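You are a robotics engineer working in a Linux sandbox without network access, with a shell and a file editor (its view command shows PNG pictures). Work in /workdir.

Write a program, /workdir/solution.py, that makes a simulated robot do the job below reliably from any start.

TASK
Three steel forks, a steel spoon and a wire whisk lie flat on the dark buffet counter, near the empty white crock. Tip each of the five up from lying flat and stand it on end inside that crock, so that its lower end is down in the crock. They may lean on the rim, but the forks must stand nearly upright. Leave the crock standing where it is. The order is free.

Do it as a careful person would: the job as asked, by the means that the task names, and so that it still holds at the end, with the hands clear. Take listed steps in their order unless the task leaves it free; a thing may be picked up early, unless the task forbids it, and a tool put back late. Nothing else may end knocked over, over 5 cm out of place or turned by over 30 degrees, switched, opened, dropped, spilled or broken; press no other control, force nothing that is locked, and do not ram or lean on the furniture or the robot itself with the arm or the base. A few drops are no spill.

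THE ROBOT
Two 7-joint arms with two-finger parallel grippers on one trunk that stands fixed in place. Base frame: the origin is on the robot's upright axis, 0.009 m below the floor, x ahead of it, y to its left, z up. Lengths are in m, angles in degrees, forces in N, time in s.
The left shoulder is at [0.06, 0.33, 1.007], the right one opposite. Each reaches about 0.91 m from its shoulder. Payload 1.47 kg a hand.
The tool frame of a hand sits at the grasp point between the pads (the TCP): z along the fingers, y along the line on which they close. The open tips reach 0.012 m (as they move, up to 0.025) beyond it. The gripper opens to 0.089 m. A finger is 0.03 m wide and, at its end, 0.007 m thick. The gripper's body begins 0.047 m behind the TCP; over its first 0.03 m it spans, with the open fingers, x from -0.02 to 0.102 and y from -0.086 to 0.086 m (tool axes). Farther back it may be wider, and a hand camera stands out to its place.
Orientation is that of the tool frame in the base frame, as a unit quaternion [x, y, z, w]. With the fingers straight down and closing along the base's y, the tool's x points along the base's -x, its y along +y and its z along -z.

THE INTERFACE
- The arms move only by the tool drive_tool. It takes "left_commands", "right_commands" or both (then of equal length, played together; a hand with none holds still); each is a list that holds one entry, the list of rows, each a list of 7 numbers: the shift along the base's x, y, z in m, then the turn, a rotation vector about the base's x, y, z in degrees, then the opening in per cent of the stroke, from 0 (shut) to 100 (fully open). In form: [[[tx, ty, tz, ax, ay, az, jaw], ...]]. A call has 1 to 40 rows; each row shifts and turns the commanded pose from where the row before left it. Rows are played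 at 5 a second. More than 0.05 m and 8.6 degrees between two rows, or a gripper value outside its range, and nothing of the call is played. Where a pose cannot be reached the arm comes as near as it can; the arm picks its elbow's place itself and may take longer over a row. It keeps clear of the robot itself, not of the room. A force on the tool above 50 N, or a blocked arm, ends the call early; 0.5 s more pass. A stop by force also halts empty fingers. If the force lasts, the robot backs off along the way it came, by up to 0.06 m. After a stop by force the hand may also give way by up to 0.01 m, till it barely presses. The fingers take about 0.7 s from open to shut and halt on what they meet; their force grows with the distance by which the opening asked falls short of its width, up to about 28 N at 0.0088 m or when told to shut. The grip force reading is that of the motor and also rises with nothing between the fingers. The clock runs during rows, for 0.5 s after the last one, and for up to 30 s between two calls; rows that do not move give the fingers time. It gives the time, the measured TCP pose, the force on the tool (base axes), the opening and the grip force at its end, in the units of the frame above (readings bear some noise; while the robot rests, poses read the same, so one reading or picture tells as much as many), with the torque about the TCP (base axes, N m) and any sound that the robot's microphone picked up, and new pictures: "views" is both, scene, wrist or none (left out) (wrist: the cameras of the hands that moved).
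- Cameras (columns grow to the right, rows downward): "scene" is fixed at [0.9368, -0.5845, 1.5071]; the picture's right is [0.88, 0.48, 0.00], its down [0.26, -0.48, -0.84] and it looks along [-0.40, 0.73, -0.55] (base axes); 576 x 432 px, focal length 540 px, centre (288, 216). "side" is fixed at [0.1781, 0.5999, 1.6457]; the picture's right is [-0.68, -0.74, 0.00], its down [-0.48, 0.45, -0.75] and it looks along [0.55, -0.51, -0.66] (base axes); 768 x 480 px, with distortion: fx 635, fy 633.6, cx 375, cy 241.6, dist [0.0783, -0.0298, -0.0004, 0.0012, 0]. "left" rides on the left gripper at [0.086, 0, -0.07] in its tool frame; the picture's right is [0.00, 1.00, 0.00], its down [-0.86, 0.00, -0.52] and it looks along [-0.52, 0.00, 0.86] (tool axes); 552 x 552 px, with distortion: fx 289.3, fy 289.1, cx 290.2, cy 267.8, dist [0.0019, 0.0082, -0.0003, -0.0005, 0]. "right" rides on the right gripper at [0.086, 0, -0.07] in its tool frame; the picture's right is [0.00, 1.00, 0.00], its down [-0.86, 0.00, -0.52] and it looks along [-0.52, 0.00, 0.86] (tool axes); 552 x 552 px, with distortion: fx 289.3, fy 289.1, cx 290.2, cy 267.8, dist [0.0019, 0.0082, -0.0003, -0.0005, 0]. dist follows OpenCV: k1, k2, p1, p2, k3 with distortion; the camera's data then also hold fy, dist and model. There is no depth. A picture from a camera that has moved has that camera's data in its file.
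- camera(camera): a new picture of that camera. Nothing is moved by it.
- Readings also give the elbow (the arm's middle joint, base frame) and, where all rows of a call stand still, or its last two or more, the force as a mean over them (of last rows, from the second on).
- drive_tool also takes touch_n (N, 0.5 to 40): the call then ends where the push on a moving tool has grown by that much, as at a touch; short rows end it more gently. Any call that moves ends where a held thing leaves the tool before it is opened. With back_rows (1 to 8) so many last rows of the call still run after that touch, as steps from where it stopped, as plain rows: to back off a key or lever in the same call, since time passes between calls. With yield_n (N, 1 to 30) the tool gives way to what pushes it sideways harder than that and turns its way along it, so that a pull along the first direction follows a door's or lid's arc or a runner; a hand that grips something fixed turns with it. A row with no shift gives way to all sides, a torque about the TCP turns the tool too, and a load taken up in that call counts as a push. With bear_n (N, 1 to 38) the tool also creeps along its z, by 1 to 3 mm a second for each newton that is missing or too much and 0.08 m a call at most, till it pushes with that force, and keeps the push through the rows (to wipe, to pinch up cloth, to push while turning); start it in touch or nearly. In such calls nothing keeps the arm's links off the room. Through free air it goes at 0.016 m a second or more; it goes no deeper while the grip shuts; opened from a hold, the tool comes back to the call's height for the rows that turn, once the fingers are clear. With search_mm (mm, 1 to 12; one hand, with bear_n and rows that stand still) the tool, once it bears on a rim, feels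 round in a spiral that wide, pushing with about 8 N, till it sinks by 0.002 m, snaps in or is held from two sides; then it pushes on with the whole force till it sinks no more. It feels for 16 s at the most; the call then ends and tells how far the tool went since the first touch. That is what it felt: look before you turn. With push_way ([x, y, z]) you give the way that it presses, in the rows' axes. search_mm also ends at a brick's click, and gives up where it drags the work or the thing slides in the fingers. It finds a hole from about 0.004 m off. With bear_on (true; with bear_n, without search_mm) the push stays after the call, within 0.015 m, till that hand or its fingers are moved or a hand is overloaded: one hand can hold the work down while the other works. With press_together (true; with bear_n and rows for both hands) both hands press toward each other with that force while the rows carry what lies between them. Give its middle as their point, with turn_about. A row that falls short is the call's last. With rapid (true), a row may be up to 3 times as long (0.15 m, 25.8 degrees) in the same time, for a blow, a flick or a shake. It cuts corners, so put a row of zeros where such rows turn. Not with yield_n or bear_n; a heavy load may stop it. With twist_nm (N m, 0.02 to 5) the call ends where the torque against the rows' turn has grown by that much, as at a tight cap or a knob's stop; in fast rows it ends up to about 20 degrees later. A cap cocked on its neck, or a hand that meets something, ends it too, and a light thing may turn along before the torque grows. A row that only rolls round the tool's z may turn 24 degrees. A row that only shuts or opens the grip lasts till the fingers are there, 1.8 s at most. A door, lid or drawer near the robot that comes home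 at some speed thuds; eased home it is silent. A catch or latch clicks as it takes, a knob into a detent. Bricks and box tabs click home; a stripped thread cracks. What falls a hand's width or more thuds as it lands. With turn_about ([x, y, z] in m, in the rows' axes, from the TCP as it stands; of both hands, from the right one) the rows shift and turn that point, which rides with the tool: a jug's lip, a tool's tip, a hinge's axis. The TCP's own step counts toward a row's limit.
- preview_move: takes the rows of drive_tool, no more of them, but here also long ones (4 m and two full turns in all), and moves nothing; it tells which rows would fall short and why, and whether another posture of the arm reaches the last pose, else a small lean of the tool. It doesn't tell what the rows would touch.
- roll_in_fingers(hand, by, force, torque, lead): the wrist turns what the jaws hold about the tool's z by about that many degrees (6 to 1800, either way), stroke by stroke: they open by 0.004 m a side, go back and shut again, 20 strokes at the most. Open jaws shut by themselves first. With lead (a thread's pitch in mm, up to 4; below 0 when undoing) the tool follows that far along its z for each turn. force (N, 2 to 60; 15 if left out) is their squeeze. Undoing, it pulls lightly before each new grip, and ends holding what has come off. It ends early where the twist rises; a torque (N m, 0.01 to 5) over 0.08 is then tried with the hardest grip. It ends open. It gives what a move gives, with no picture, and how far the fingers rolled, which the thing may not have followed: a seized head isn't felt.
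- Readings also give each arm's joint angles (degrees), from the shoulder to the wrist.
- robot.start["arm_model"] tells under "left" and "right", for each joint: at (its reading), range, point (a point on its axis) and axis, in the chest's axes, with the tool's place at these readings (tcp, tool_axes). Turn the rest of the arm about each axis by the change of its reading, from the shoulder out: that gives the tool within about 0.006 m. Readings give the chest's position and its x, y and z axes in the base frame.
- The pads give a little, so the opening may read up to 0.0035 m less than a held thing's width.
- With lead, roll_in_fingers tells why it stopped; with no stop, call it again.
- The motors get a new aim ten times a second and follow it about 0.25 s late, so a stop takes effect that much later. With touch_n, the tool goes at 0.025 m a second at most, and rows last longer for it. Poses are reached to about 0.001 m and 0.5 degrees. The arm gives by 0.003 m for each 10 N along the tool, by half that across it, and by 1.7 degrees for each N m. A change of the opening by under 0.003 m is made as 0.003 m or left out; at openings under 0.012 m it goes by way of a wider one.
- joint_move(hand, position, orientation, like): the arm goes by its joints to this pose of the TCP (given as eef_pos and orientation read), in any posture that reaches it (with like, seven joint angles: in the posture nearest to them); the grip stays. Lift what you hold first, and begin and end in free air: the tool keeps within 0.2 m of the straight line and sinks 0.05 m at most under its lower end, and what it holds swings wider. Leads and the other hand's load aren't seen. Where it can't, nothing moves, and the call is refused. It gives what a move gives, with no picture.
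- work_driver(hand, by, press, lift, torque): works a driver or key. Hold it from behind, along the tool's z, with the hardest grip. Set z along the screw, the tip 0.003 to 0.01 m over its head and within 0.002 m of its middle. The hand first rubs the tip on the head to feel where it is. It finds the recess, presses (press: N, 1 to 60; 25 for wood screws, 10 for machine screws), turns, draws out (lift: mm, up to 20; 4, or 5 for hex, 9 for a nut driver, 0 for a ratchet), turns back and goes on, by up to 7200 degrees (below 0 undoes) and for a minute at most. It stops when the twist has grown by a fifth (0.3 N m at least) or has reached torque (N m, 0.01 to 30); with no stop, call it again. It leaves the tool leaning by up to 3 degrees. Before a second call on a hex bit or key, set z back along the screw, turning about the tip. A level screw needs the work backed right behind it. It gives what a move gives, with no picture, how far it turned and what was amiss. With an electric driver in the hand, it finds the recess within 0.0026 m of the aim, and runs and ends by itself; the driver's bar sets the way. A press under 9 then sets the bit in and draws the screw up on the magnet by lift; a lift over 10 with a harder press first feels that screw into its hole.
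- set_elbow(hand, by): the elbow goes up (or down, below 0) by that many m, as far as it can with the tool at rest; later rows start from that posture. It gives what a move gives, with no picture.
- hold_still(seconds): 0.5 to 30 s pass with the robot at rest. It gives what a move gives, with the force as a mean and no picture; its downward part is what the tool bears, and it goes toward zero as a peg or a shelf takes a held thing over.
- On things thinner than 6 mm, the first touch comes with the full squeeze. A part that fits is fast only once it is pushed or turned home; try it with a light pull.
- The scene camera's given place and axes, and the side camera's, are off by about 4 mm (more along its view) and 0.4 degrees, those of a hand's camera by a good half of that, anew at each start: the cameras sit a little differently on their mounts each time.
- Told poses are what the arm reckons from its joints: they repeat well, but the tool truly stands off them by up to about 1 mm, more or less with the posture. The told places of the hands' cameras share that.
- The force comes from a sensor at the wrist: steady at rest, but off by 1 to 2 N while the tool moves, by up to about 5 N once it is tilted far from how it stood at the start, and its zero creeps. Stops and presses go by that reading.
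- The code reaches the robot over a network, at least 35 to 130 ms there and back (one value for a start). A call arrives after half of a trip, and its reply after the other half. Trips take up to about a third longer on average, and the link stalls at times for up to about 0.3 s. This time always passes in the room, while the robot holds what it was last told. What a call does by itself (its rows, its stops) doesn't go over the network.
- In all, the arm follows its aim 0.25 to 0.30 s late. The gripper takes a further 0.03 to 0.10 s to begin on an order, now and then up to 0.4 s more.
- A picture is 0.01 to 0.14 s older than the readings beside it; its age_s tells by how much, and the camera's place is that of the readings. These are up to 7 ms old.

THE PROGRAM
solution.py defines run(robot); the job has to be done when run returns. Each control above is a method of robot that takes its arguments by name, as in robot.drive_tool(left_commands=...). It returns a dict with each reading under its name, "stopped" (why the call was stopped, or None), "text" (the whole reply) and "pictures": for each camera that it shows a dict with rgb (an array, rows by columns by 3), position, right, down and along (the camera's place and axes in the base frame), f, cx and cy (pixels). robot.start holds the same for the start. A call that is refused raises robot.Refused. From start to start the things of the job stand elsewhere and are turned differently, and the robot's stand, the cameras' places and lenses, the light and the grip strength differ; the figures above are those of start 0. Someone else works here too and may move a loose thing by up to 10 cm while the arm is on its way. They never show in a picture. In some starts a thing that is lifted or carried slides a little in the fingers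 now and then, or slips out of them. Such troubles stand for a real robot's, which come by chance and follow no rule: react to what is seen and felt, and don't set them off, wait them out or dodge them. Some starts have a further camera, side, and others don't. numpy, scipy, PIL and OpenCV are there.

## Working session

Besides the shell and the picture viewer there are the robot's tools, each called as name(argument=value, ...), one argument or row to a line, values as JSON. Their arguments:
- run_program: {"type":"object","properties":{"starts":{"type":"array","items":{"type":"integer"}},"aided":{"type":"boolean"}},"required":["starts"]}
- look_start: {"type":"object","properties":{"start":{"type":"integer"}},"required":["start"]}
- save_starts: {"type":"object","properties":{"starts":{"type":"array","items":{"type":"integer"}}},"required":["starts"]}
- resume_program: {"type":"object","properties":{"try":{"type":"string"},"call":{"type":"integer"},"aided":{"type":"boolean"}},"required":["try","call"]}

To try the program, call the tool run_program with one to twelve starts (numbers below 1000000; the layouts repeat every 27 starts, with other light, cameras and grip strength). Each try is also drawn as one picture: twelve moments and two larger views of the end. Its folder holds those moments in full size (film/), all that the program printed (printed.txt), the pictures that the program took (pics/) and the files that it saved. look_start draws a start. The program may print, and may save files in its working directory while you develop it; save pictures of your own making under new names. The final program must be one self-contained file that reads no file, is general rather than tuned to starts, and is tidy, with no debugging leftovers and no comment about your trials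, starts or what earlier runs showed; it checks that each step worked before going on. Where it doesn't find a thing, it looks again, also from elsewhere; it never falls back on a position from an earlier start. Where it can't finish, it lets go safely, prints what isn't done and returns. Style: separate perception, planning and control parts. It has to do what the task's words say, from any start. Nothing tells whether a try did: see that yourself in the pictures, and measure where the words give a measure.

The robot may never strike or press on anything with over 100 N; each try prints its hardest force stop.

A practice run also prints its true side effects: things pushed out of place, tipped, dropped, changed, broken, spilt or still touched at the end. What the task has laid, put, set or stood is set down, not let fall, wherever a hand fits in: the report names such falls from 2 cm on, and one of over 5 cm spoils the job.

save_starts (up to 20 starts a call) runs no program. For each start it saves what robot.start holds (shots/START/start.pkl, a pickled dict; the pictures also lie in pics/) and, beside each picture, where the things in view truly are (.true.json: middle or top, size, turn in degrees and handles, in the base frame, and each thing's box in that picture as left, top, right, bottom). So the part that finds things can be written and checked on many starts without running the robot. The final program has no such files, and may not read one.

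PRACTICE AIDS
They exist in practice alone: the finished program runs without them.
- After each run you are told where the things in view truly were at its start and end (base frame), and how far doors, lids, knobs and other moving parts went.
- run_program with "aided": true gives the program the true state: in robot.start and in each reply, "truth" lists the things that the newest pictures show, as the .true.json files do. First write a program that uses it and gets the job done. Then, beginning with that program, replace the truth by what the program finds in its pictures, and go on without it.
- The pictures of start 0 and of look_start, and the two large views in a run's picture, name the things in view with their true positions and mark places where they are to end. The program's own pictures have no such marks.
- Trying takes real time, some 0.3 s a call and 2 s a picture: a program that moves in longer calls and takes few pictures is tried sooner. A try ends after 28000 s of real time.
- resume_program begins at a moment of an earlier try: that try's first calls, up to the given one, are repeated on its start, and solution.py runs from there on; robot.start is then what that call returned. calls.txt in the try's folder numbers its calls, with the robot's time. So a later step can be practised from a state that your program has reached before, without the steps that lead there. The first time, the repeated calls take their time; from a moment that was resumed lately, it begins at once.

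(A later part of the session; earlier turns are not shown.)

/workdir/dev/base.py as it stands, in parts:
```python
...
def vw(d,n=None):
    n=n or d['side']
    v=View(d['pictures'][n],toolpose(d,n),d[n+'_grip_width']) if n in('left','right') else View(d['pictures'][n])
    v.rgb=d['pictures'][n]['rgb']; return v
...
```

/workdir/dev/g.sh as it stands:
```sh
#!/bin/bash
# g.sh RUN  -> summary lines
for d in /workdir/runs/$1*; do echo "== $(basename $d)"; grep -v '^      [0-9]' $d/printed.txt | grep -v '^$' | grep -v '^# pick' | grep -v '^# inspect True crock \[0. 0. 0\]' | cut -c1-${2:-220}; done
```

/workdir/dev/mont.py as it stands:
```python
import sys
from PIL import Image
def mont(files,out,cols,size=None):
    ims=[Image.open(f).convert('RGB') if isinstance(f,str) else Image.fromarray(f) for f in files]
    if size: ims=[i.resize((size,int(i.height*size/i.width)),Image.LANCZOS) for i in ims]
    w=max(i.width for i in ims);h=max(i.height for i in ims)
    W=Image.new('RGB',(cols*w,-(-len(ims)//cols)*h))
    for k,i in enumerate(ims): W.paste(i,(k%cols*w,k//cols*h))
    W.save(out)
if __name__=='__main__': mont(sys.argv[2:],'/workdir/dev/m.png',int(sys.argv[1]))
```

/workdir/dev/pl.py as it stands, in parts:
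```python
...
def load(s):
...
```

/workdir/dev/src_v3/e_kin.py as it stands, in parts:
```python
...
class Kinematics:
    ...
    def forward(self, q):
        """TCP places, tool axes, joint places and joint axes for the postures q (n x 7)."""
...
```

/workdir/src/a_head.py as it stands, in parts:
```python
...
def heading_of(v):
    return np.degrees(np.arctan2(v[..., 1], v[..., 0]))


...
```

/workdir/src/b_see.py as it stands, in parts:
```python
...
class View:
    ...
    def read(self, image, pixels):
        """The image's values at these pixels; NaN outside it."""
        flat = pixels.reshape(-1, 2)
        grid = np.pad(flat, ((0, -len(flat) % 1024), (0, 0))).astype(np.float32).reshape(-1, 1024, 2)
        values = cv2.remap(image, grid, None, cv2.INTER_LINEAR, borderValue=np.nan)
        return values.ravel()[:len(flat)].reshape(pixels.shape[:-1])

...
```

```bash
cd /workdir && dev/g.sh 022
```

```text
== 022_start0
# map_scene crock [0.8815 0.0679 0.8579] edge 0.25 -3 w [0.765, 0.306, 0.858] -149 s0.81 | f [0.705, 0.148, 0.858] -3 s0.87 | f [0.743, -0.008, 0.858] -2 s0.80 | s [0.724, -0.11, 0.858] 20 s0.73 | f [0.701, 0.079, 0.858]
# confirm [-45, -10, 10, 55, 8, 0] dz 0 0.9, [0 0 0] s[-6 -1 -2] t82
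Looking again: stopped (left hand): the held thing left the tool; the commanded pose is now the measured one
# survey crock [0.8815 0.0679 0.8595] edge 0.25 -3 w [0.852, 0.322, 0.859] -39 s0.72 | f [0.705, 0.148, 0.859] -3 s0.87 | f [0.742, -0.008, 0.859] -2 s0.80 | f [0.701, 0.079, 0.859] -3 s0.68
Looking again: stopped (left hand): the arm was blocked (forearm on something outside); the commanded pose is now the measured one
# survey crock [0.8815 0.0679 0.8595] edge 0.25 -3 w [0.812, 0.333, 0.859] -26 s0.76 | f [0.705, 0.148, 0.859] -3 s0.87 | f [0.742, -0.007, 0.859] -2 s0.80 | f [0.701, 0.079, 0.859] -3 s0.68
Looking again: stopped (left hand): the arm was blocked (forearm on something outside); the commanded pose is now the measured one
# survey crock [0.8815 0.0679 0.8595] edge 0.25 -3 w [0.811, 0.331, 0.859] -27 s0.72 | f [0.701, 0.078, 0.859] -3 s0.78 | f [0.742, -0.008, 0.859] -2 s0.77 | f [0.705, 0.148, 0.859] -3 s0.74
# inspect False crock [0. 0. 0] score 0.69 shift [-4.  0. -1] turn [ 0. -3. -1] err [-11   2 -10] t84
# confirm [45, -30, 13, 75, 0, 0] dz -7 0.66, [-5  4 -1] s[-6 -1 -2] t82 | w[-17  -4  -2] t97
# confirm [180, 0, 8, 75, 8, 0] dz -1 0.69, [0 0 0] s[-6 -1 -2] t82 | w[-17  -4  -2] t97 | f[-1  3 -3] t92
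Looking again: stopped (left hand): the held thing left the tool; the commanded pose is now the measured one
# survey crock [0.8815 0.0679 0.8595] edge 0.25 -3 f [0.788, 0.067, 0.859] -138 s0.79 | f [0.702, 0.122, 0.859] 2 s0.78
# confirm [-119, 20, 8, 75, 8, 0] dz 0 0.82, [0 0 0] s[-6 -1 -2] t82 | w[-17  -4  -2] t97 | f[-1  3 -3] t92 | f[ 4 -2 -1] t101
# confirm [136, -30, 8, 75, 8, 0] dz 1 0.63, [0 0 0] s[-6 -1 -2] t82 | w[-17  -4  -2] t97 | f[-1  3 -3] t92 | f[ 4 -2 -1] t101 | f[-1  1 -3] t91
All five stand in the crock
== 022_start5
# map_scene crock [0.7807 0.0338 0.8541] edge 0.225 -7 w [0.726, 0.318, 0.854] 167 s0.77 | f [0.631, 0.098, 0.854] -6 s0.88 | f [0.73, 0.182, 0.854] 39 s0.83 | f [0.623, 0.029, 0.854] -6 s0.81 | s [0.61, -0.085, 0.854] -
Looking again: the spoon is no longer where it was
# survey crock [0.7807 0.0338 0.8541] edge 0.225 -7 w [0.732, 0.318, 0.854] 167 s0.78 | s [0.705, -0.1, 0.854] -42 s0.90 | f [0.73, 0.182, 0.854] 39 s0.87 | f [0.623, 0.029, 0.854] -6 s0.84 | f [0.631, 0.098, 0.854] -6 s
# confirm [-45, -40, 12, 75, 8, 0] dz -1 0.89, [0 0 0] s[ 0 -1 -1] t81
# confirm [48, 40, 13, 75, 0, 0] dz -1 0.7, [-5 -1  3] s[ 0 -1 -1] t81 | w[-3 -3  1] t75
Looking again: it found no way there; nothing moved
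# survey crock [0.7807 0.0338 0.8557] edge 0.225 -7 f [0.615, 0.15, 0.856] -7 s0.89 | f [0.623, 0.029, 0.856] -6 s0.84 | f [0.631, 0.098, 0.856] -6 s0.79
Looking again: it found no way there; nothing moved
# survey crock [0.7807 0.0338 0.8557] edge 0.225 -7 f [0.623, 0.029, 0.856] -6 s0.87 | f [0.615, 0.151, 0.856] -7 s0.79 | f [0.63, 0.098, 0.856] -6 s0.73
Looking again: it found no way there; nothing moved
# survey crock [0.7807 0.0338 0.8557] edge 0.225 -7 f [0.631, 0.098, 0.856] -6 s0.90 | f [0.624, 0.029, 0.856] -6 s0.78 | f [0.614, 0.151, 0.856] -7 s0.71
# confirm [125, -50, 8, 75, 8, 0] dz -1 0.85, [0 0 0] s[ 0 -1 -1] t81 | w[-3 -3  1] t75 | f[-1  0 -1] t100
Looking again: it found no way there; nothing moved
# survey crock [0.7807 0.0338 0.8557] edge 0.225 -7 f [0.623, 0.029, 0.856] -6 s0.84 | f [0.609, 0.089, 0.856] -7 s0.74
Looking again: it found no way there; nothing moved
# survey crock [0.7807 0.0338 0.8557] edge 0.225 -7 f [0.623, 0.029, 0.856] -6 s0.87 | f [0.608, 0.091, 0.856] -7 s0.72
Looking again: it found no way there; nothing moved
# survey crock [0.7807 0.0338 0.8557] edge 0.225 -7 f [0.608, 0.091, 0.856] -7 s0.88 | f [0.624, 0.029, 0.856] -6 s0.78
# confirm [-125, 50, 8, 75, 8, 0] dz -1 0.85, [0 0 0] s[ 0 -1 -1] t81 | w[-3 -3  1] t75 | f[-1  0 -1] t100 | f[ 1  2 -1] t100
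Looking again: it found no way there; nothing moved
# survey crock [0.7807 0.0338 0.8557] edge 0.225 -7 f [0.602, 0.051, 0.856] -7 s0.73
Looking again: it found no way there; nothing moved
# survey crock [0.7807 0.0338 0.8557] edge 0.225 -7 f [0.603, 0.051, 0.856] -8 s0.78
Looking again: it found no way there; nothing moved
# survey crock [0.7807 0.0338 0.8557] edge 0.225 -7 f [0.603, 0.053, 0.856] -7 s0.78
Looking again: it found no way there; nothing moved
# survey crock [0.7807 0.0338 0.8557] edge 0.225 -7 f [0.603, 0.053, 0.856] -8 s0.73
Looking again: it found no way there; nothing moved
# survey crock [0.7807 0.0338 0.8557] edge 0.225 -7 f [0.603, 0.053, 0.856] -7 s0.78
Looking again: it found no way there; nothing moved
Not done: a fork is not known to stand in the crock
== 022_start6
# map_scene crock [0.8134 0.1269 0.8451] edge 0.238 -3 w [0.741, 0.354, 0.845] 150 s0.73 | f [0.651, 0.162, 0.845] -4 s0.87 | f [0.646, 0.092, 0.845] -4 s0.80 | s [0.637, 0.003, 0.845] -4 s0.80 | f [0.671, 0.234, 0.845] 
# confirm [-45, -40, 12, 75, 8, 0] dz -0 0.92, [0 0 0] s[ 1 -1 -1] t82
# confirm [48, 40, 13, 75, 0, 0] dz 1 0.65, [-1 -3 -2] s[ 1 -1 -1] t82 | w[ 0 -6 -4] t73
Looking again: it found no way there; nothing moved
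# survey crock [0.8134 0.1269 0.846 ] edge 0.238 -3 f [0.67, 0.234, 0.846] -8 s0.89 | f [0.646, 0.092, 0.846] -4 s0.84 | f [0.624, 0.149, 0.846] -1 s0.70
# confirm [125, -50, 8, 75, 8, 0] dz 0 0.78, [0 0 0] s[ 1 -1 -1] t82 | w[ 0 -6 -4] t73 | f[ 4 -3  0] t99
Looking again: it found no way there; nothing moved
# survey crock [0.8134 0.1269 0.846 ] edge 0.238 -3 f [0.628, 0.209, 0.846] -1 s0.85 | f [0.646, 0.092, 0.846] -4 s0.83
Looking again: it found no way there; nothing moved
Looking again: it found no way there; nothing moved
# survey crock [0.8134 0.1269 0.846 ] edge 0.238 -3 f [0.629, 0.207, 0.846] 0 s0.82 | f [0.646, 0.092, 0.846] -4 s0.78
# confirm [181, -10, 8, 55, 0, 0] dz 1 0.89, [0 0 0] s[ 1 -1 -1] t82 | w[ 0 -6 -4] t73 | f[ 4 -3  0] t99 | f[ 4  3 -1] t99
Looking again: it found no way there; nothing moved
# survey crock [0.8134 0.1269 0.846 ] edge 0.238 -3 f [0.624, 0.107, 0.846] -2 s0.78
# confirm [-125, 50, 8, 75, 8, 0] dz 2 0.8, [0 0 0] s[ 1 -1 -1] t82 | w[ 0 -6 -4] t73 | f[ 4 -3  0] t99 | f[ 4  3 -1] t99 | f[-4  4 -1] t98
All five stand in the crock
== 022_start8
# map_scene crock [ 0.6983 -0.4423  0.861 ] edge 0.25 -46 w [0.786, -0.215, 0.861] -71 s0.70 | f [0.715, -0.31, 0.861] -44 s0.81 | f [0.53, -0.382, 0.861] 125 s0.81 | s [0.516, -0.503, 0.861] -44 s0.73 | f [0.574, -0.31,
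# confirm [-45, -40, 12, 75, 0, 0] dz 3 0.89, [0 0 0] s[-4  3 -1] t81
# inspect False crock [0. 0. 0] score 0.62 shift [-8.  3. -2] turn [-0. -1.  0] err [  4   0 -10] t100
# confirm [45, -30, 13, 75, 16, 0] dz -9 0.6, [-26  16  -4] s[-4  3 -1] t81 | w[ -4 -12  -2] t96
# confirm [181, -10, 8, 75, 0, 0] dz 4 0.69, [0 0 0] s[-4  3 -1] t81 | w[ -4 -12  -2] t96 | f[ -6 -10  -2] t91
# confirm [-125, 50, 8, 75, 0, 0] dz 5 0.84, [0 0 0] s[-4  3 -1] t81 | w[ -4 -12  -2] t96 | f[ -7 -11  -2] t91 | f[ 0  0 -1] t98
# confirm [179, 10, 8, 75, 0, 4] dz 2 0.74, [0 0 0] s[-4  2 -1] t81 | w[ -4 -12  -2] t96 | f[-9 -3 -2] t95 | f[ 0  0 -1] t98 | f[-4 -7 -2] t94
All five stand in the crock
```

```bash
cd /workdir && grep -B7 '^Looking' runs/022_start0/printed.txt | cut -c1-170; echo; grep -B3 '^Looking' runs/022_start6/printed.txt | cut -c1-150 | head -16
```

```text
      0      > wh [0.767, 0.32, 0.889] y-83 t36
      66 joint l {} t 133.7 [0.7697, 0.2831, 0.8999] F [-0.4, -0.1, -0.2] w 0.0416 q [1, 32, 2, 100, -37, 13, -38]  
      0      > wh [0.766, 0.319, 0.895] y-78 t39
      67 joint l {} t 135.1 [0.78, 0.2877, 0.9915] F [-0.4, 0.1, -0.9] w 0.0416 q [-6, 26, 4, 104, -40, -7, -6]  
      0      > wh [0.772, 0.314, 0.968] y-63 t56
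      68 joint l {} t 136.4 [0.7818, 0.2893, 1.0183] F [-0.1, 0.1, 0.2] w 0.0 q [-13, 26, 12, 106, -36, -12, -1] [2, 0, -3, -1, -4, -1, 5] stopped (left hand): the held t
      0      > wh [0.855, 0.327, 0.878] y-45 t95
Looking again: stopped (left hand): the held thing left the tool; the commanded pose is now the measured one
--
      103 joint l {} t 201.2 [0.839, 0.319, 0.9178] F [-0.4, 0.4, -0.7] w 0.0395 q [-3, 60, 3, 40, 7, 62, -30]  
      0      > wh [0.819, 0.335, 0.898] y-29 t111
      104 drive l {'touch_n': 2.5} t 203.5 [0.8392, 0.3187, 0.8881] F [0.1, -0.1, 0.1] w 0.0395 q [-3, 60, 3, 45, 8, 57, -30]  
      0      > wh [0.818, 0.336, 0.876] y-30 t113
      105 drive l {} t 205.1 [0.8392, 0.3186, 0.8881] F [-0.5, 0.1, 0.0] w 0.0612 q [-3, 60, 3, 44, 7, 58, -30]  
      0      > wh [0.817, 0.335, 0.876] y-30 t108
      106 drive l {} t 206.5 [0.838, 0.319, 0.9484] F [-0.2, 0.1, -0.4] w 0.0612 q [-3, 62, 3, 32, 7, 69, -29]  
Looking again: stopped (left hand): the arm was blocked (forearm on something outside); the commanded pose is now the measured one
--
      130 joint l {} t 247.1 [0.8437, 0.316, 0.9194] F [-0.8, 0.0, -0.6] w 0.0405 q [-1, 56, 2, 49, 1, 54, -28]  
      0      > wh [0.821, 0.334, 0.898] y-30 t113
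      131 drive l {'touch_n': 2.5} t 249.3 [0.8427, 0.3162, 0.8894] F [-0.8, 0.0, 0.0] w 0.0401 q [0, 56, 2, 53, 0, 49, -28]  
      0      > wh [0.819, 0.335, 0.876] y-29 t114
      132 drive l {} t 250.7 [0.8428, 0.3162, 0.8894] F [-0.3, 0.1, 0.2] w 0.0616 q [0, 56, 2, 53, 1, 49, -28]  
      0      > wh [0.818, 0.333, 0.876] y-30 t108
      133 drive l {} t 252.3 [0.8435, 0.3155, 0.9497] F [-0.6, -0.1, 0.2] w 0.0616 q [0, 56, 2, 44, 1, 59, -28]  
Looking again: stopped (left hand): the arm was blocked (forearm on something outside); the commanded pose is now the measured one
--
      231 drive l {} t 447.4 [0.6006, 0.0196, 0.9071] F [-0.7, 0.1, 0.0] w 0.0167 q [40, 18, -10, 116, -50, 18, 72]  
      0      > fo [0.676, 0.014, 0.894] y-4 t2
# pick f [0.677, 0.015, 0.859] -3 s0.00 aim 0.84 st -0.074 w 0.0167 [1 1 2] t2
      232 joint l {} t 450.6 [0.6672, 0.0577, 0.9704] F [-0.8, -0.3, 0.0] w 0.0167 q [37, 18, -13, 109, -51, 17, -21]  
      0      > fo [0.707, 0.005, 0.931] y-64 t55
      233 joint l {} t 453.0 [0.7152, 0.038, 1.0348] F [-0.1, 0.1, 0.7] w 0.0 q [34, 23, -8, 92, -41, 29, -100] [3, 0, -5, 0, -6, -5, -8] stopped (left hand): the held th
      0      > fo [0.703, 0.12, 0.866] y2 t0; fo [0.787, 0.065, 0.866] y-138 t0
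Looking again: stopped (left hand): the held thing left the tool; the commanded pose is now the measured one

      0      > fo [0.622, 0.152, 0.85] y-1 t2
      111 drive l {} t 212.9 [0.5433, 0.1535, 0.8634] F [-0.3, 0.2, 0.5] w 0.0364 q [39, 15, 0, 142, 59, -29, -28]  
      112 drive l {} t 214.4 [0.5435, 0.1528, 0.9236] F [-0.7, 0.5, 0.0] w 0.0364 q [44, 8, -4, 133, 92, -26, -64]  
Looking again: it found no way there; nothing moved
--
      171 drive l {} t 322.6 [0.5517, 0.214, 0.8641] F [-0.3, 0.3, 0.2] w 0.0364 q [2, 7, 3, 136, -98, 3, 100]  
      0      > fo [0.626, 0.212, 0.85] y-1 t2
      172 drive l {} t 324.2 [0.5511, 0.2139, 0.9231] F [-0.4, 0.3, 0.1] w 0.0364 q [4, -4, 4, 144, -52, 4, 56]  
Looking again: it found no way there; nothing moved
--
      0      > fo [0.626, 0.21, 0.85] y0 t2
      191 drive l {} t 357.0 [0.5524, 0.211, 0.8646] F [-0.4, 0.3, 0.3] w 0.0364 q [3, 7, 4, 136, -97, 3, 101]  
      192 drive l {} t 358.5 [0.551, 0.2114, 0.9239] F [-0.5, -0.1, 0.4] w 0.0364 q [5, -4, 4, 143, -53, 5, 59]  
Looking again: it found no way there; nothing moved
Looking again: it found no way there; nothing moved
--
```

View /workdir/runs/022_start0/film.png

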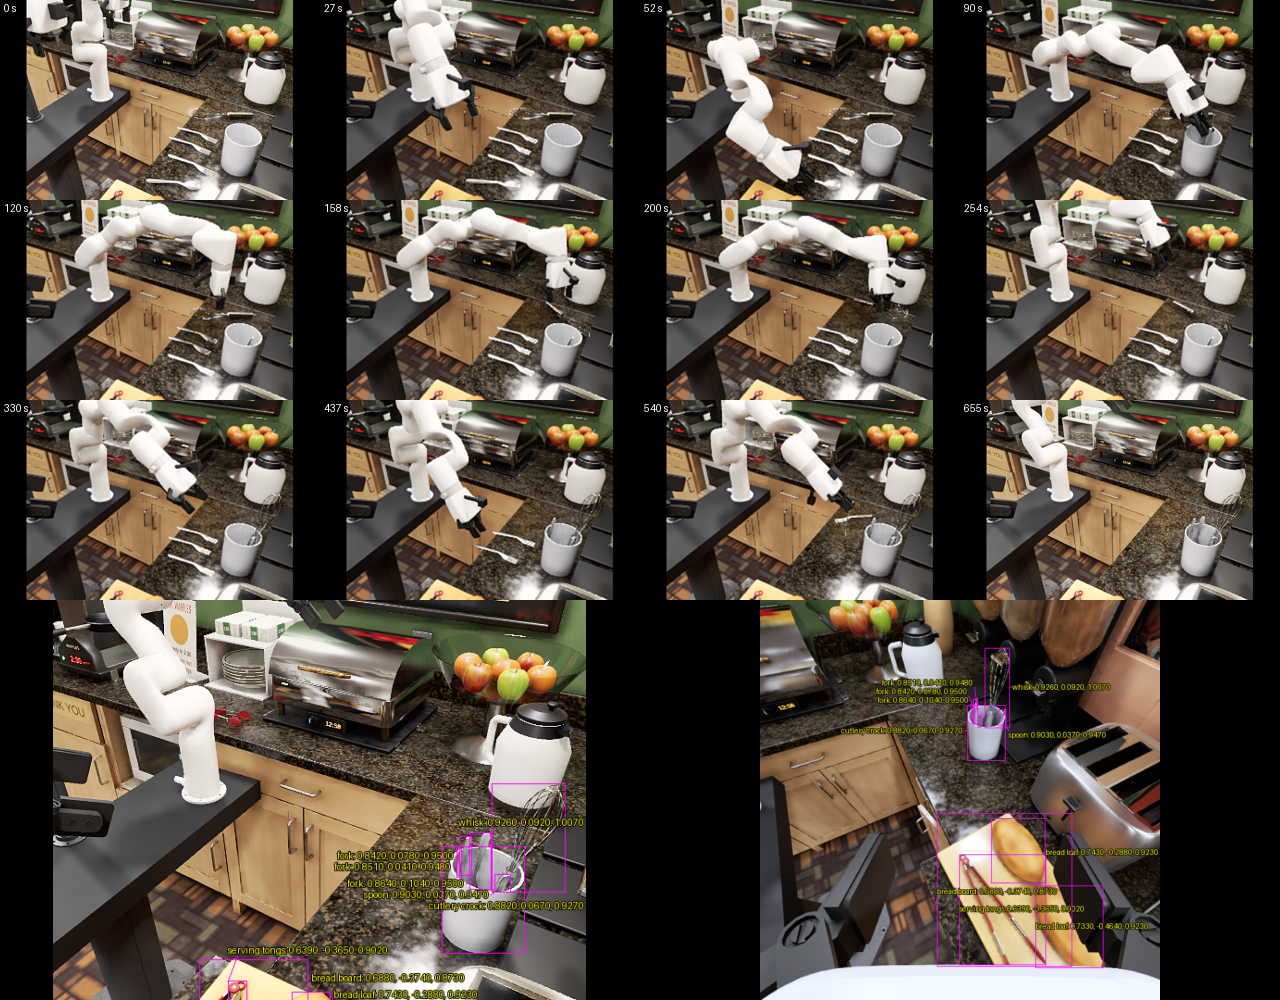

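```bash
cd /workdir && grep -B8 'arm was blocked' runs/022_start0/printed.txt | cut -c1-250 | sed -n '1,9p;20,30p'; grep -B14 '^      66 joint' runs/022_start0/printed.txt | cut -c1-140
```

```text
      96 joint l {} t 193.5 [0.8304, 0.3112, 0.9252] F [-0.6, -0.4, -1.0] w 0.0395 q [-20, 59, 31, 50, 6, 58, -42]  
      0      > wh [0.813, 0.327, 0.906] y-36 t122
      97 joint l {} t 194.6 [0.829, 0.3088, 0.9498] F [-0.5, 0.0, -0.8] w 0.0395 q [-29, 59, 44, 57, 5, 53, -47]  
      0      > wh [0.814, 0.323, 0.927] y-37 t122
      98 joint l {} t 195.6 [0.8271, 0.3079, 0.9667] F [-0.4, 0.2, -0.6] w 0.0395 q [-35, 59, 51, 62, 5, 48, -51]  
      0      > wh [0.815, 0.32, 0.942] y-37 t120
      99 joint l {} t 196.5 [0.826, 0.3006, 0.988] F [-1.0, -0.2, -0.6] w 0.0395 q [-41, 60, 60, 70, 5, 41, -55]  
      0      > wh [0.816, 0.311, 0.961] y-37 t117
      100 joint l {} t 197.5 [0.8248, 0.292, 0.9995] F [-0.7, 0.2, -0.8] w 0.0395 q [-42, 60, 62, 71, 5, 39, -56] [-6, 4, 6, 5, -2, -6, -3] stopped (left hand): the arm was blocked (forearm on something outside); the commanded pos
--
      123 joint l {} t 239.0 [0.8355, 0.3079, 0.9205] F [-0.7, 0.1, 0.0] w 0.0412 q [-17, 58, 28, 50, 1, 56, -42]  
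      0      > wh [0.815, 0.326, 0.9] y-37 t122
      124 joint l {} t 240.1 [0.8324, 0.3053, 0.9421] F [-0.6, 0.0, -0.6] w 0.0412 q [-26, 58, 40, 56, 2, 52, -47]  
      0      > wh [0.814, 0.322, 0.917] y-39 t124
      125 joint l {} t 241.1 [0.8308, 0.3054, 0.9681] F [-0.7, 0.1, -0.3] w 0.0412 q [-34, 59, 52, 63, 3, 46, -53]  
      0      > wh [0.816, 0.318, 0.939] y-39 t122
      126 joint l {} t 242.1 [0.8298, 0.3011, 0.9898] F [-0.6, -0.2, 0.0] w 0.0409 q [-41, 60, 60, 68, 3, 41, -57]  
      0      > wh [0.818, 0.311, 0.958] y-39 t118
      127 joint l {} t 243.2 [0.8267, 0.2872, 1.0061] F [-0.7, 0.0, -0.7] w 0.0409 q [-43, 61, 64, 72, 4, 37, -60] [-4, 3, 4, 2, -2, -3, -1] stopped (left hand): the arm was blocked (forearm on something outside); the commanded pos
--
      58 drive l {'views': 'wrist'} t 120.8 [0.7305, 0.2853, 0.9492] F [-0.2, 0.4, -0.2] w 0.0883 q [2, 46, 4, 54, -3, 81, -144]  
      59 drive l {} t 122.5 [0.7305, 0.2853, 0.9492] F [-0.4, 0.3, -0.2] w 0.0616 q [2, 46, 4, 54, -3, 81, -144]  
      60 drive l {'touch_n': 3} t 125.5 [0.7297, 0.2815, 0.8895] F [-0.1, 0.0, -0.1] w 0.0616 q [2, 45, 4, 64, -3, 70, -143]  
      61 drive l {} t 127.0 [0.7298, 0.2814, 0.8895] F [-0.1, 0.1, -0.1] w 0.042 q [2, 45, 4, 64, -3, 70, -143]  
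      0      > wh [0.762, 0.3, 0.886] y-149 t0
      62 drive l {} t 128.2 [0.7307, 0.2814, 0.8922] F [-0.2, 0.3, -0.8] w 0.042 q [2, 46, 4, 63, -3, 71, -143]  
      0      > wh [0.763, 0.3, 0.888] y-149 t1
# pick w [0.764, 0.302, 0.859] -149 s0.81 aim 0.94 st 0.040 w 0.042 [2 2 2] t1
      63 joint l {} t 129.8 [0.7439, 0.2797, 0.9035] F [-0.3, 0.1, -0.8] w 0.042 q [1, 37, 7, 80, -12, 52, -110]  
      0      > wh [0.767, 0.311, 0.894] y-123 t10
      64 joint l {} t 131.2 [0.7546, 0.2805, 0.9039] F [-0.2, 0.4, -0.7] w 0.042 q [0, 34, 8, 89, -21, 37, -83]  
      0      > wh [0.769, 0.316, 0.895] y-107 t21
      65 joint l {} t 132.7 [0.7669, 0.2828, 0.893] F [0.0, 0.3, 0.5] w 0.0416 q [1, 33, 3, 98, -33, 17, -47]  
      0      > wh [0.767, 0.32, 0.889] y-83 t36
      66 joint l {} t 133.7 [0.7697, 0.2831, 0.8999] F [-0.4, -0.1, -0.2] w 0.0416 q [1, 32, 2, 100, -37, 13, -38]  
```

```bash
cd /workdir && python3 - <<'E'
exec(open('dev/base.py').read())
fs=['start0/pics/000_side.png','start0/pics/000_scene.png','runs/022_start0/film/'+sorted(os.listdir('runs/022_start0/film'))[6]]
R=pickle.load(open('runs/022_start0/log.pkl','rb')); P=[r[2] for r in R if r[0]=='pic']
mont([cv2.imread(f)[...,::-1] for f in fs]+[vw(P[2]).rgb],'dev/m.png',2,760)
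E
```

```text
(no output)
```

View /workdir/dev/m.png

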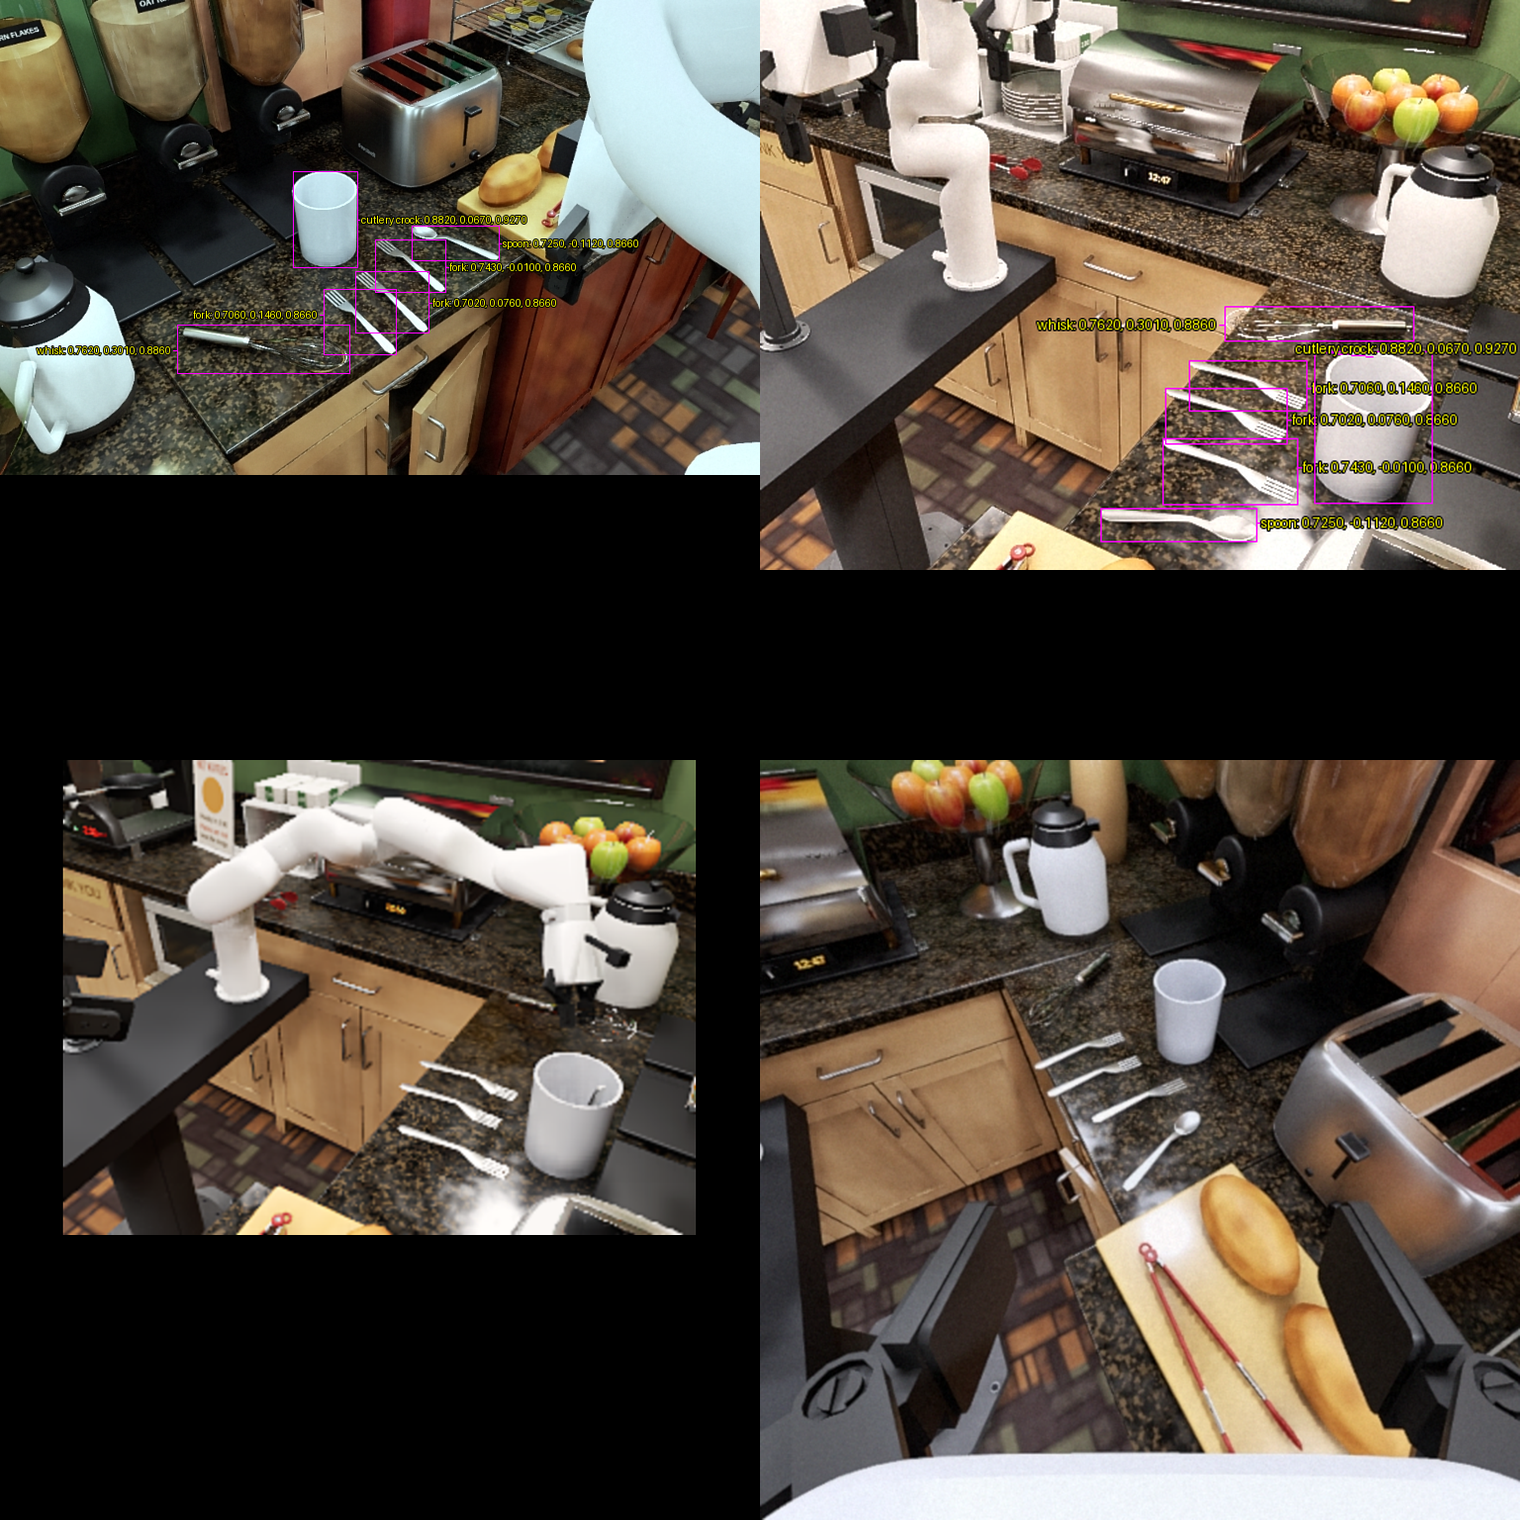

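```bash
cd /workdir && python3 - <<'E'
exec(open('dev/pl.py').read().split("if __name__")[0])
np.set_printoptions(precision=3,suppress=True,linewidth=200)
P=load(0); q=np.radians([[-42,60,62,71,5,39,-56]]); t,R,J,_=P.arm.forward(q)
print('joints rel crock',(J[0]-P.scene.crock)@P.scene.counter.turn)
from collections import defaultdict
D=defaultdict(list)
for s in range(40):
    P=load(s); T={}
    for f in glob.glob(f'shots/{s}/pics/*.true.json'):
        for t in json.load(open(f))['things']:
            if 'centre' in t: T[(t['name'],tuple(t['centre']))]=t
    for t in T.values(): D[t['name']].append([*((np.array(t['centre'])-P.scene.crock)@P.scene.counter.turn),*t['size']])
for n,v in D.items():
    v=np.array(v); 
    if np.abs(v[:,:2]).min(0).max()<0.8: print(n,len(v),v.min(0)[:3],v.max(0)[:3],np.median(v,0)[3:])
E
```

```text
joints rel crock [[-0.835  0.22   0.148]
 [-0.835  0.22   0.148]
 [-0.655  0.399  0.295]
 [-0.614  0.375  0.273]
 [-0.265  0.351  0.244]
 [-0.265  0.351  0.244]
 [-0.149  0.321  0.216]]Traceback (most recent call last):
  File "<stdin>", line 12, in <module>
KeyError: 'size'
```

```bash
cd /workdir && python3 - <<'E'
exec(open('dev/pl.py').read().split("if __name__")[0])
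np.set_printoptions(precision=2,suppress=True,linewidth=200)
from collections import defaultdict
D=defaultdict(list)
for s in range(40):
    P=load(s); T={}
    for f in glob.glob(f'shots/{s}/pics/*.true.json'):
        for t in json.load(open(f))['things']:
            if 'centre' in t: T[(t['name'],tuple(t['centre']))]=t
    for t in T.values():
        if 'foot_top_z' in t: D[t['name']].append([*((np.array(t['centre'])-P.scene.crock)@P.scene.counter.turn)[:2],t['foot_top_z'][1]-P.scene.crock[2]]); last=t
print(last)
for n,v in D.items():
    v=np.array(v); 
    if np.abs(v[:,:2]).min(0).max()<0.9: print(n,len(v),v.min(0)[:3],v.max(0)[:3])
E
```

```text
{'name': 'whisk', 'centre': [0.715, 0.343, 0.879], 'size': [0.289, 0.056, 0.053], 'yaw': 37.0, 'tilt': 0, 'foot_top_z': [0.852, 0.905], 'handles': [[0.652, 0.294, 0.866]], 'box': [311, 294, 385, 379]}
fork 120 [-0.19 -0.15  0.01] [-0.06  0.14  0.01]
spoon 40 [-0.18 -0.21  0.01] [-0.06 -0.13  0.01]
cutlery crock 40 [0.   0.   0.14] [0.   0.   0.14]
whisk 40 [-0.16  0.15  0.05] [-0.08  0.28  0.05]
serving tongs 19 [-0.22 -0.45  0.06] [-0.2  -0.39  0.06]
bread loaf 11 [-0.12 -0.54  0.1 ] [-0.1  -0.31  0.1 ]
bread board 5 [-0.17 -0.45  0.03] [-0.17 -0.45  0.03]
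cream cheese portion 14 [-0.26 -0.84  0.02] [-0.18 -0.72  0.04]
steel buffet bowl 2 [-0.21 -0.78  0.06] [-0.2  -0.78  0.06]
```

```bash
cd /workdir && cat > solution.py <<'E'
def run(robot):
    print(robot.start['text'][-600:])
    for c in ('scene','side','right','left'):
        robot.camera(camera=c)
E
```

```text
(no output)
```

resume_program(
  try="022_start0",
  call=100,
  aided=true,
)

```text
start 0: the program ran to its end; ended at 198 s after 4 calls; force stops 0; side effects: whisk is still touched; chafer lid is still touched; picture: runs/023_start0/film.png
truly, at the start (base frame, m): fork middle [0.743, -0.01, 0.866], turned -2.0 degrees; fork middle [0.702, 0.076, 0.866], turned -3.0 degrees; fork middle [0.706, 0.146, 0.866], turned -3.0 degrees; spoon middle [0.725, -0.112, 0.866], turned 20.0 degrees; cutlery crock middle [0.882, 0.067, 0.927], turned -3.0 degrees; whisk middle [0.762, 0.301, 0.886], turned -149.0 degrees
truly, at the end (base frame, m): fork middle [0.743, -0.01, 0.866], turned -2.0 degrees; fork middle [0.702, 0.076, 0.866], turned -3.0 degrees; fork middle [0.706, 0.146, 0.866], turned -3.0 degrees; spoon middle [0.903, 0.037, 0.947], turned 126.0 degrees; cutlery crock middle [0.882, 0.067, 0.927], turned -3.0 degrees; whisk middle [0.817, 0.303, 0.973], turned -39.0 degrees; oat rings dispenser knob middle [1.034, 0.219, 1.059], turned to 0.0 degrees (shut 0.0, open 360.0); corn flakes dispenser knob middle [1.044, 0.409, 1.059], turned to -0.0 degrees (shut 0.0, open 360.0); insulated milk jug middle [0.853, 0.553, 0.965], turned 147.0 degrees; milk jug lid middle [0.877, 0.537, 1.08], turned to -0.0 degrees (shut 0.0, open 85.0); oat rings dispenser middle [1.075, 0.217, 1.114], turned -93.0 degrees;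 corn flakes dispenser middle [1.085, 0.407, 1.114], turned -93.0 degrees; granola dispenser knob middle [1.024, 0.029, 1.059], turned to -0.0 degrees (shut 0.0, open 360.0); cereal cabinet drawer middle [0.859, 0.096, 0.719], slid to 0.0 (shut 0.0, open 0.4); serving tongs middle [0.639, -0.365, 0.902], turned -89.0 degrees; granola dispenser middle [1.065, 0.027, 1.114], turned -93.0 degrees
truly, parts that move: milk jug lid turns from 0 (shut) to 85 (open) degrees: -0 at the start, -0 to -0 on the way, -0 at the end; oat rings dispenser knob turns from 0 (shut) to 360 (open) degrees: -0 at the start, -0 to -0 on the way, 0 at the end; granola dispenser knob turns from 0 (shut) to 360 (open) degrees: -0 at the start, -0 to -0 on the way, -0 at the end; cereal cabinet drawer slides from 0 (shut) to 400 (open) mm: 0 at the start, 0 to 0 on the way, 0 at the end; cereal-side toaster cancel button slides from 0 (shut) to 2 (open) mm: -0 at the start, -0 to -0 on the way, -0 at the end; cereal-side toaster browning dial turns from 0 (shut) to 250 (open) degrees: 100 at the start, 100 to 100 on the way, 100 at the end; cereal-side toaster lever slides from 0 (shut) to 76 (open) mm: -0 at the start, -0 to -0 on the way, -0 at the end; corn flakes dispenser knob turns from 0 (shut) to 360 (open) degrees: -0 at the start, -0 to -0 on the way, -0 at the end
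[0.732, 0.417, 0.468, -0.266]
right_force: [2.8, 0.1, -0.2]
right_moment: [0.0, 0.18, 0.33]
right_grip_width: 0.0887
right_finger_force: 0.1
right_joint angles: [-23.5, -1.9, -4.6, 91.5, 65.0, 87.9, -88.6]
right_elbow: [0.097, -0.3509, 1.3021]
the left forearm leant on something, up to 51 N
chest position: [-0.0006, -0.0009, 1.0069]
chest axes: [[1.0, 0.0002, 0.0004], [-0.0002, 1.0, 0.0009], [-0.0004, -0.0009, 1.0]]
hardest press of base, trunk or arm so far: 48 N
stops so far: 1
stopped (left hand): the arm was blocked (forearm on something outside); the commanded pose is now the measured one
```

```bash
cd /workdir && python3 - <<'E'
exec(open('dev/base.py').read())
fs=sorted(glob.glob('runs/023*/pics/*.png'))[-4:]; print(fs)
mont([cv2.imread(f)[...,::-1] for f in fs],'dev/m.png',2,760)
E
```

```text
['runs/023_start0/pics/126_scene.png', 'runs/023_start0/pics/127_side.png', 'runs/023_start0/pics/128_right.png', 'runs/023_start0/pics/129_left.png']
```

View /workdir/dev/m.png

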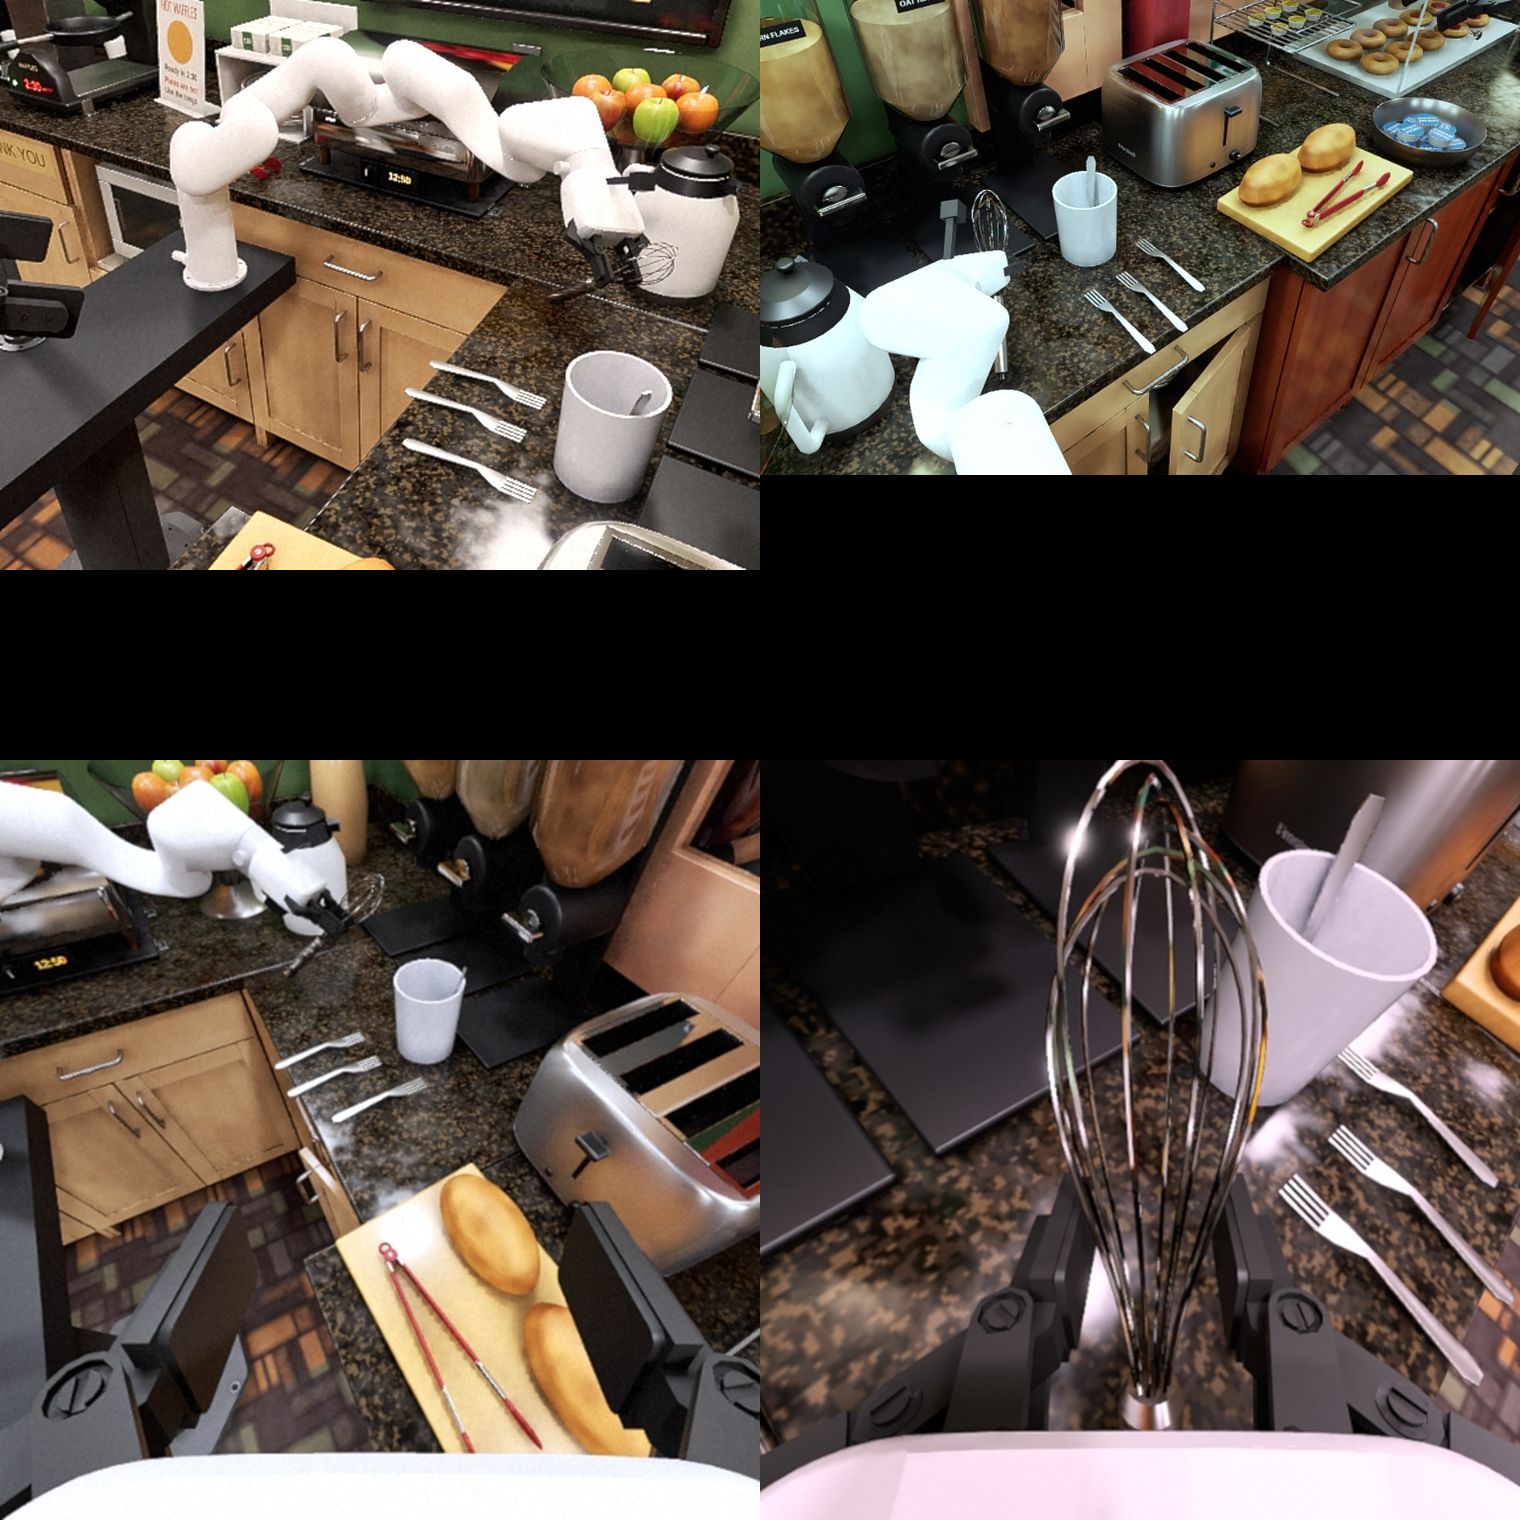

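```bash
cd /workdir && python3 - <<'E'
exec(open('dev/base.py').read())
import re
for f in sorted(glob.glob('runs/023*/pics/*.true.json'))[-4:]:
    print(f,[t['name'] for t in json.load(open(f))['things']])
for run in sorted(glob.glob('runs/019*')+glob.glob('runs/02[02]*')):
    R=pickle.load(open(run+'/log.pkl','rb')); P=[r[2] for r in R if r[0]=='pic']
    c=[r[2] for r in R if r[0] in('survey','map_scene')][0]; out={}
    for p in P:
        for t in p.get('truth',[]):
            if re.search('chaf|fruit|milk jug$|toaster$|board',t['name']) and 'centre' in t: out[t['name']]=(np.round((np.array(t['centre'])-c['crock'])@c['counter'][1],2).tolist(),t.get('size'),t.get('yaw'))
    print(run,re.findall('hardest press.*',P[-1]['text']),round(heading_of(c['counter'][1][:,0])),{k[:12]:v for k,v in out.items() if 'chaf' in k or run.endswith('0') or 'fruit' in k})
E
```

```text
runs/019_start0 [] -3 {'bread board': ([-0.17, -0.45, 0.02], [0.36, 0.22, 0.028], -89.0), 'insulated mi': ([-0.06, 0.48, 0.11], [0.217, 0.152, 0.211], 147.0), 'cereal-side ': ([0.14, -0.36, 0.1], [0.3, 0.27, 0.19], -93.0)}
runs/019_start10 [] -5 {'bread board': ([-0.15, -0.41, 0.01], [0.36, 0.22, 0.028], -90.0), 'cereal-side ': ([0.16, -0.31, 0.09], [0.3, 0.27, 0.19], -94.0), 'insulated mi': ([-0.05, 0.53, 0.1], [0.217, 0.152, 0.211], 146.0)}
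runs/019_start16 [] 6 {}
runs/019_start2 [] -3 {}
runs/019_start5 [] -7 {}
runs/019_start6 [] -3 {}
runs/019_start7 [] 7 {}
runs/019_start8 [] -46 {'chafing dish': ([-0.63, 0.52, 0.03], None, None)}
runs/020_start0 [] -3 {'bread board': ([-0.17, -0.45, 0.01], [0.36, 0.22, 0.028], -89.0), 'insulated mi': ([-0.05, 0.48, 0.11], [0.217, 0.152, 0.211], 147.0), 'cereal-side ': ([0.14, -0.36, 0.1], [0.3, 0.27, 0.19], -93.0)}
runs/020_start16 [] 6 {}
runs/020_start2 [] -3 {}
runs/020_start5 [] -7 {}
runs/020_start6 [] -3 {}
runs/020_start8 [] -46 {'chafing dish': ([-0.63, 0.52, 0.03], None, None), 'footed fruit': ([-0.16, 0.69, 0.13], [0.38, 0.361, 0.273], -47.0)}
runs/022_start0 ['hardest press of base, trunk or arm so far: 48 N'] -3 {'bread board': ([-0.17, -0.45, 0.02], [0.36, 0.22, 0.028], -89.0), 'insulated mi': ([-0.05, 0.48, 0.11], [0.217, 0.152, 0.211], 147.0), 'cereal-side ': ([0.14, -0.36, 0.1], [0.3, 0.27, 0.19], -93.0)}
runs/022_start5 [] -7 {}
runs/022_start6 [] -3 {}
runs/022_start8 [] -46 {'chafing dish': ([-0.63, 0.52, 0.03], None, None)}
```

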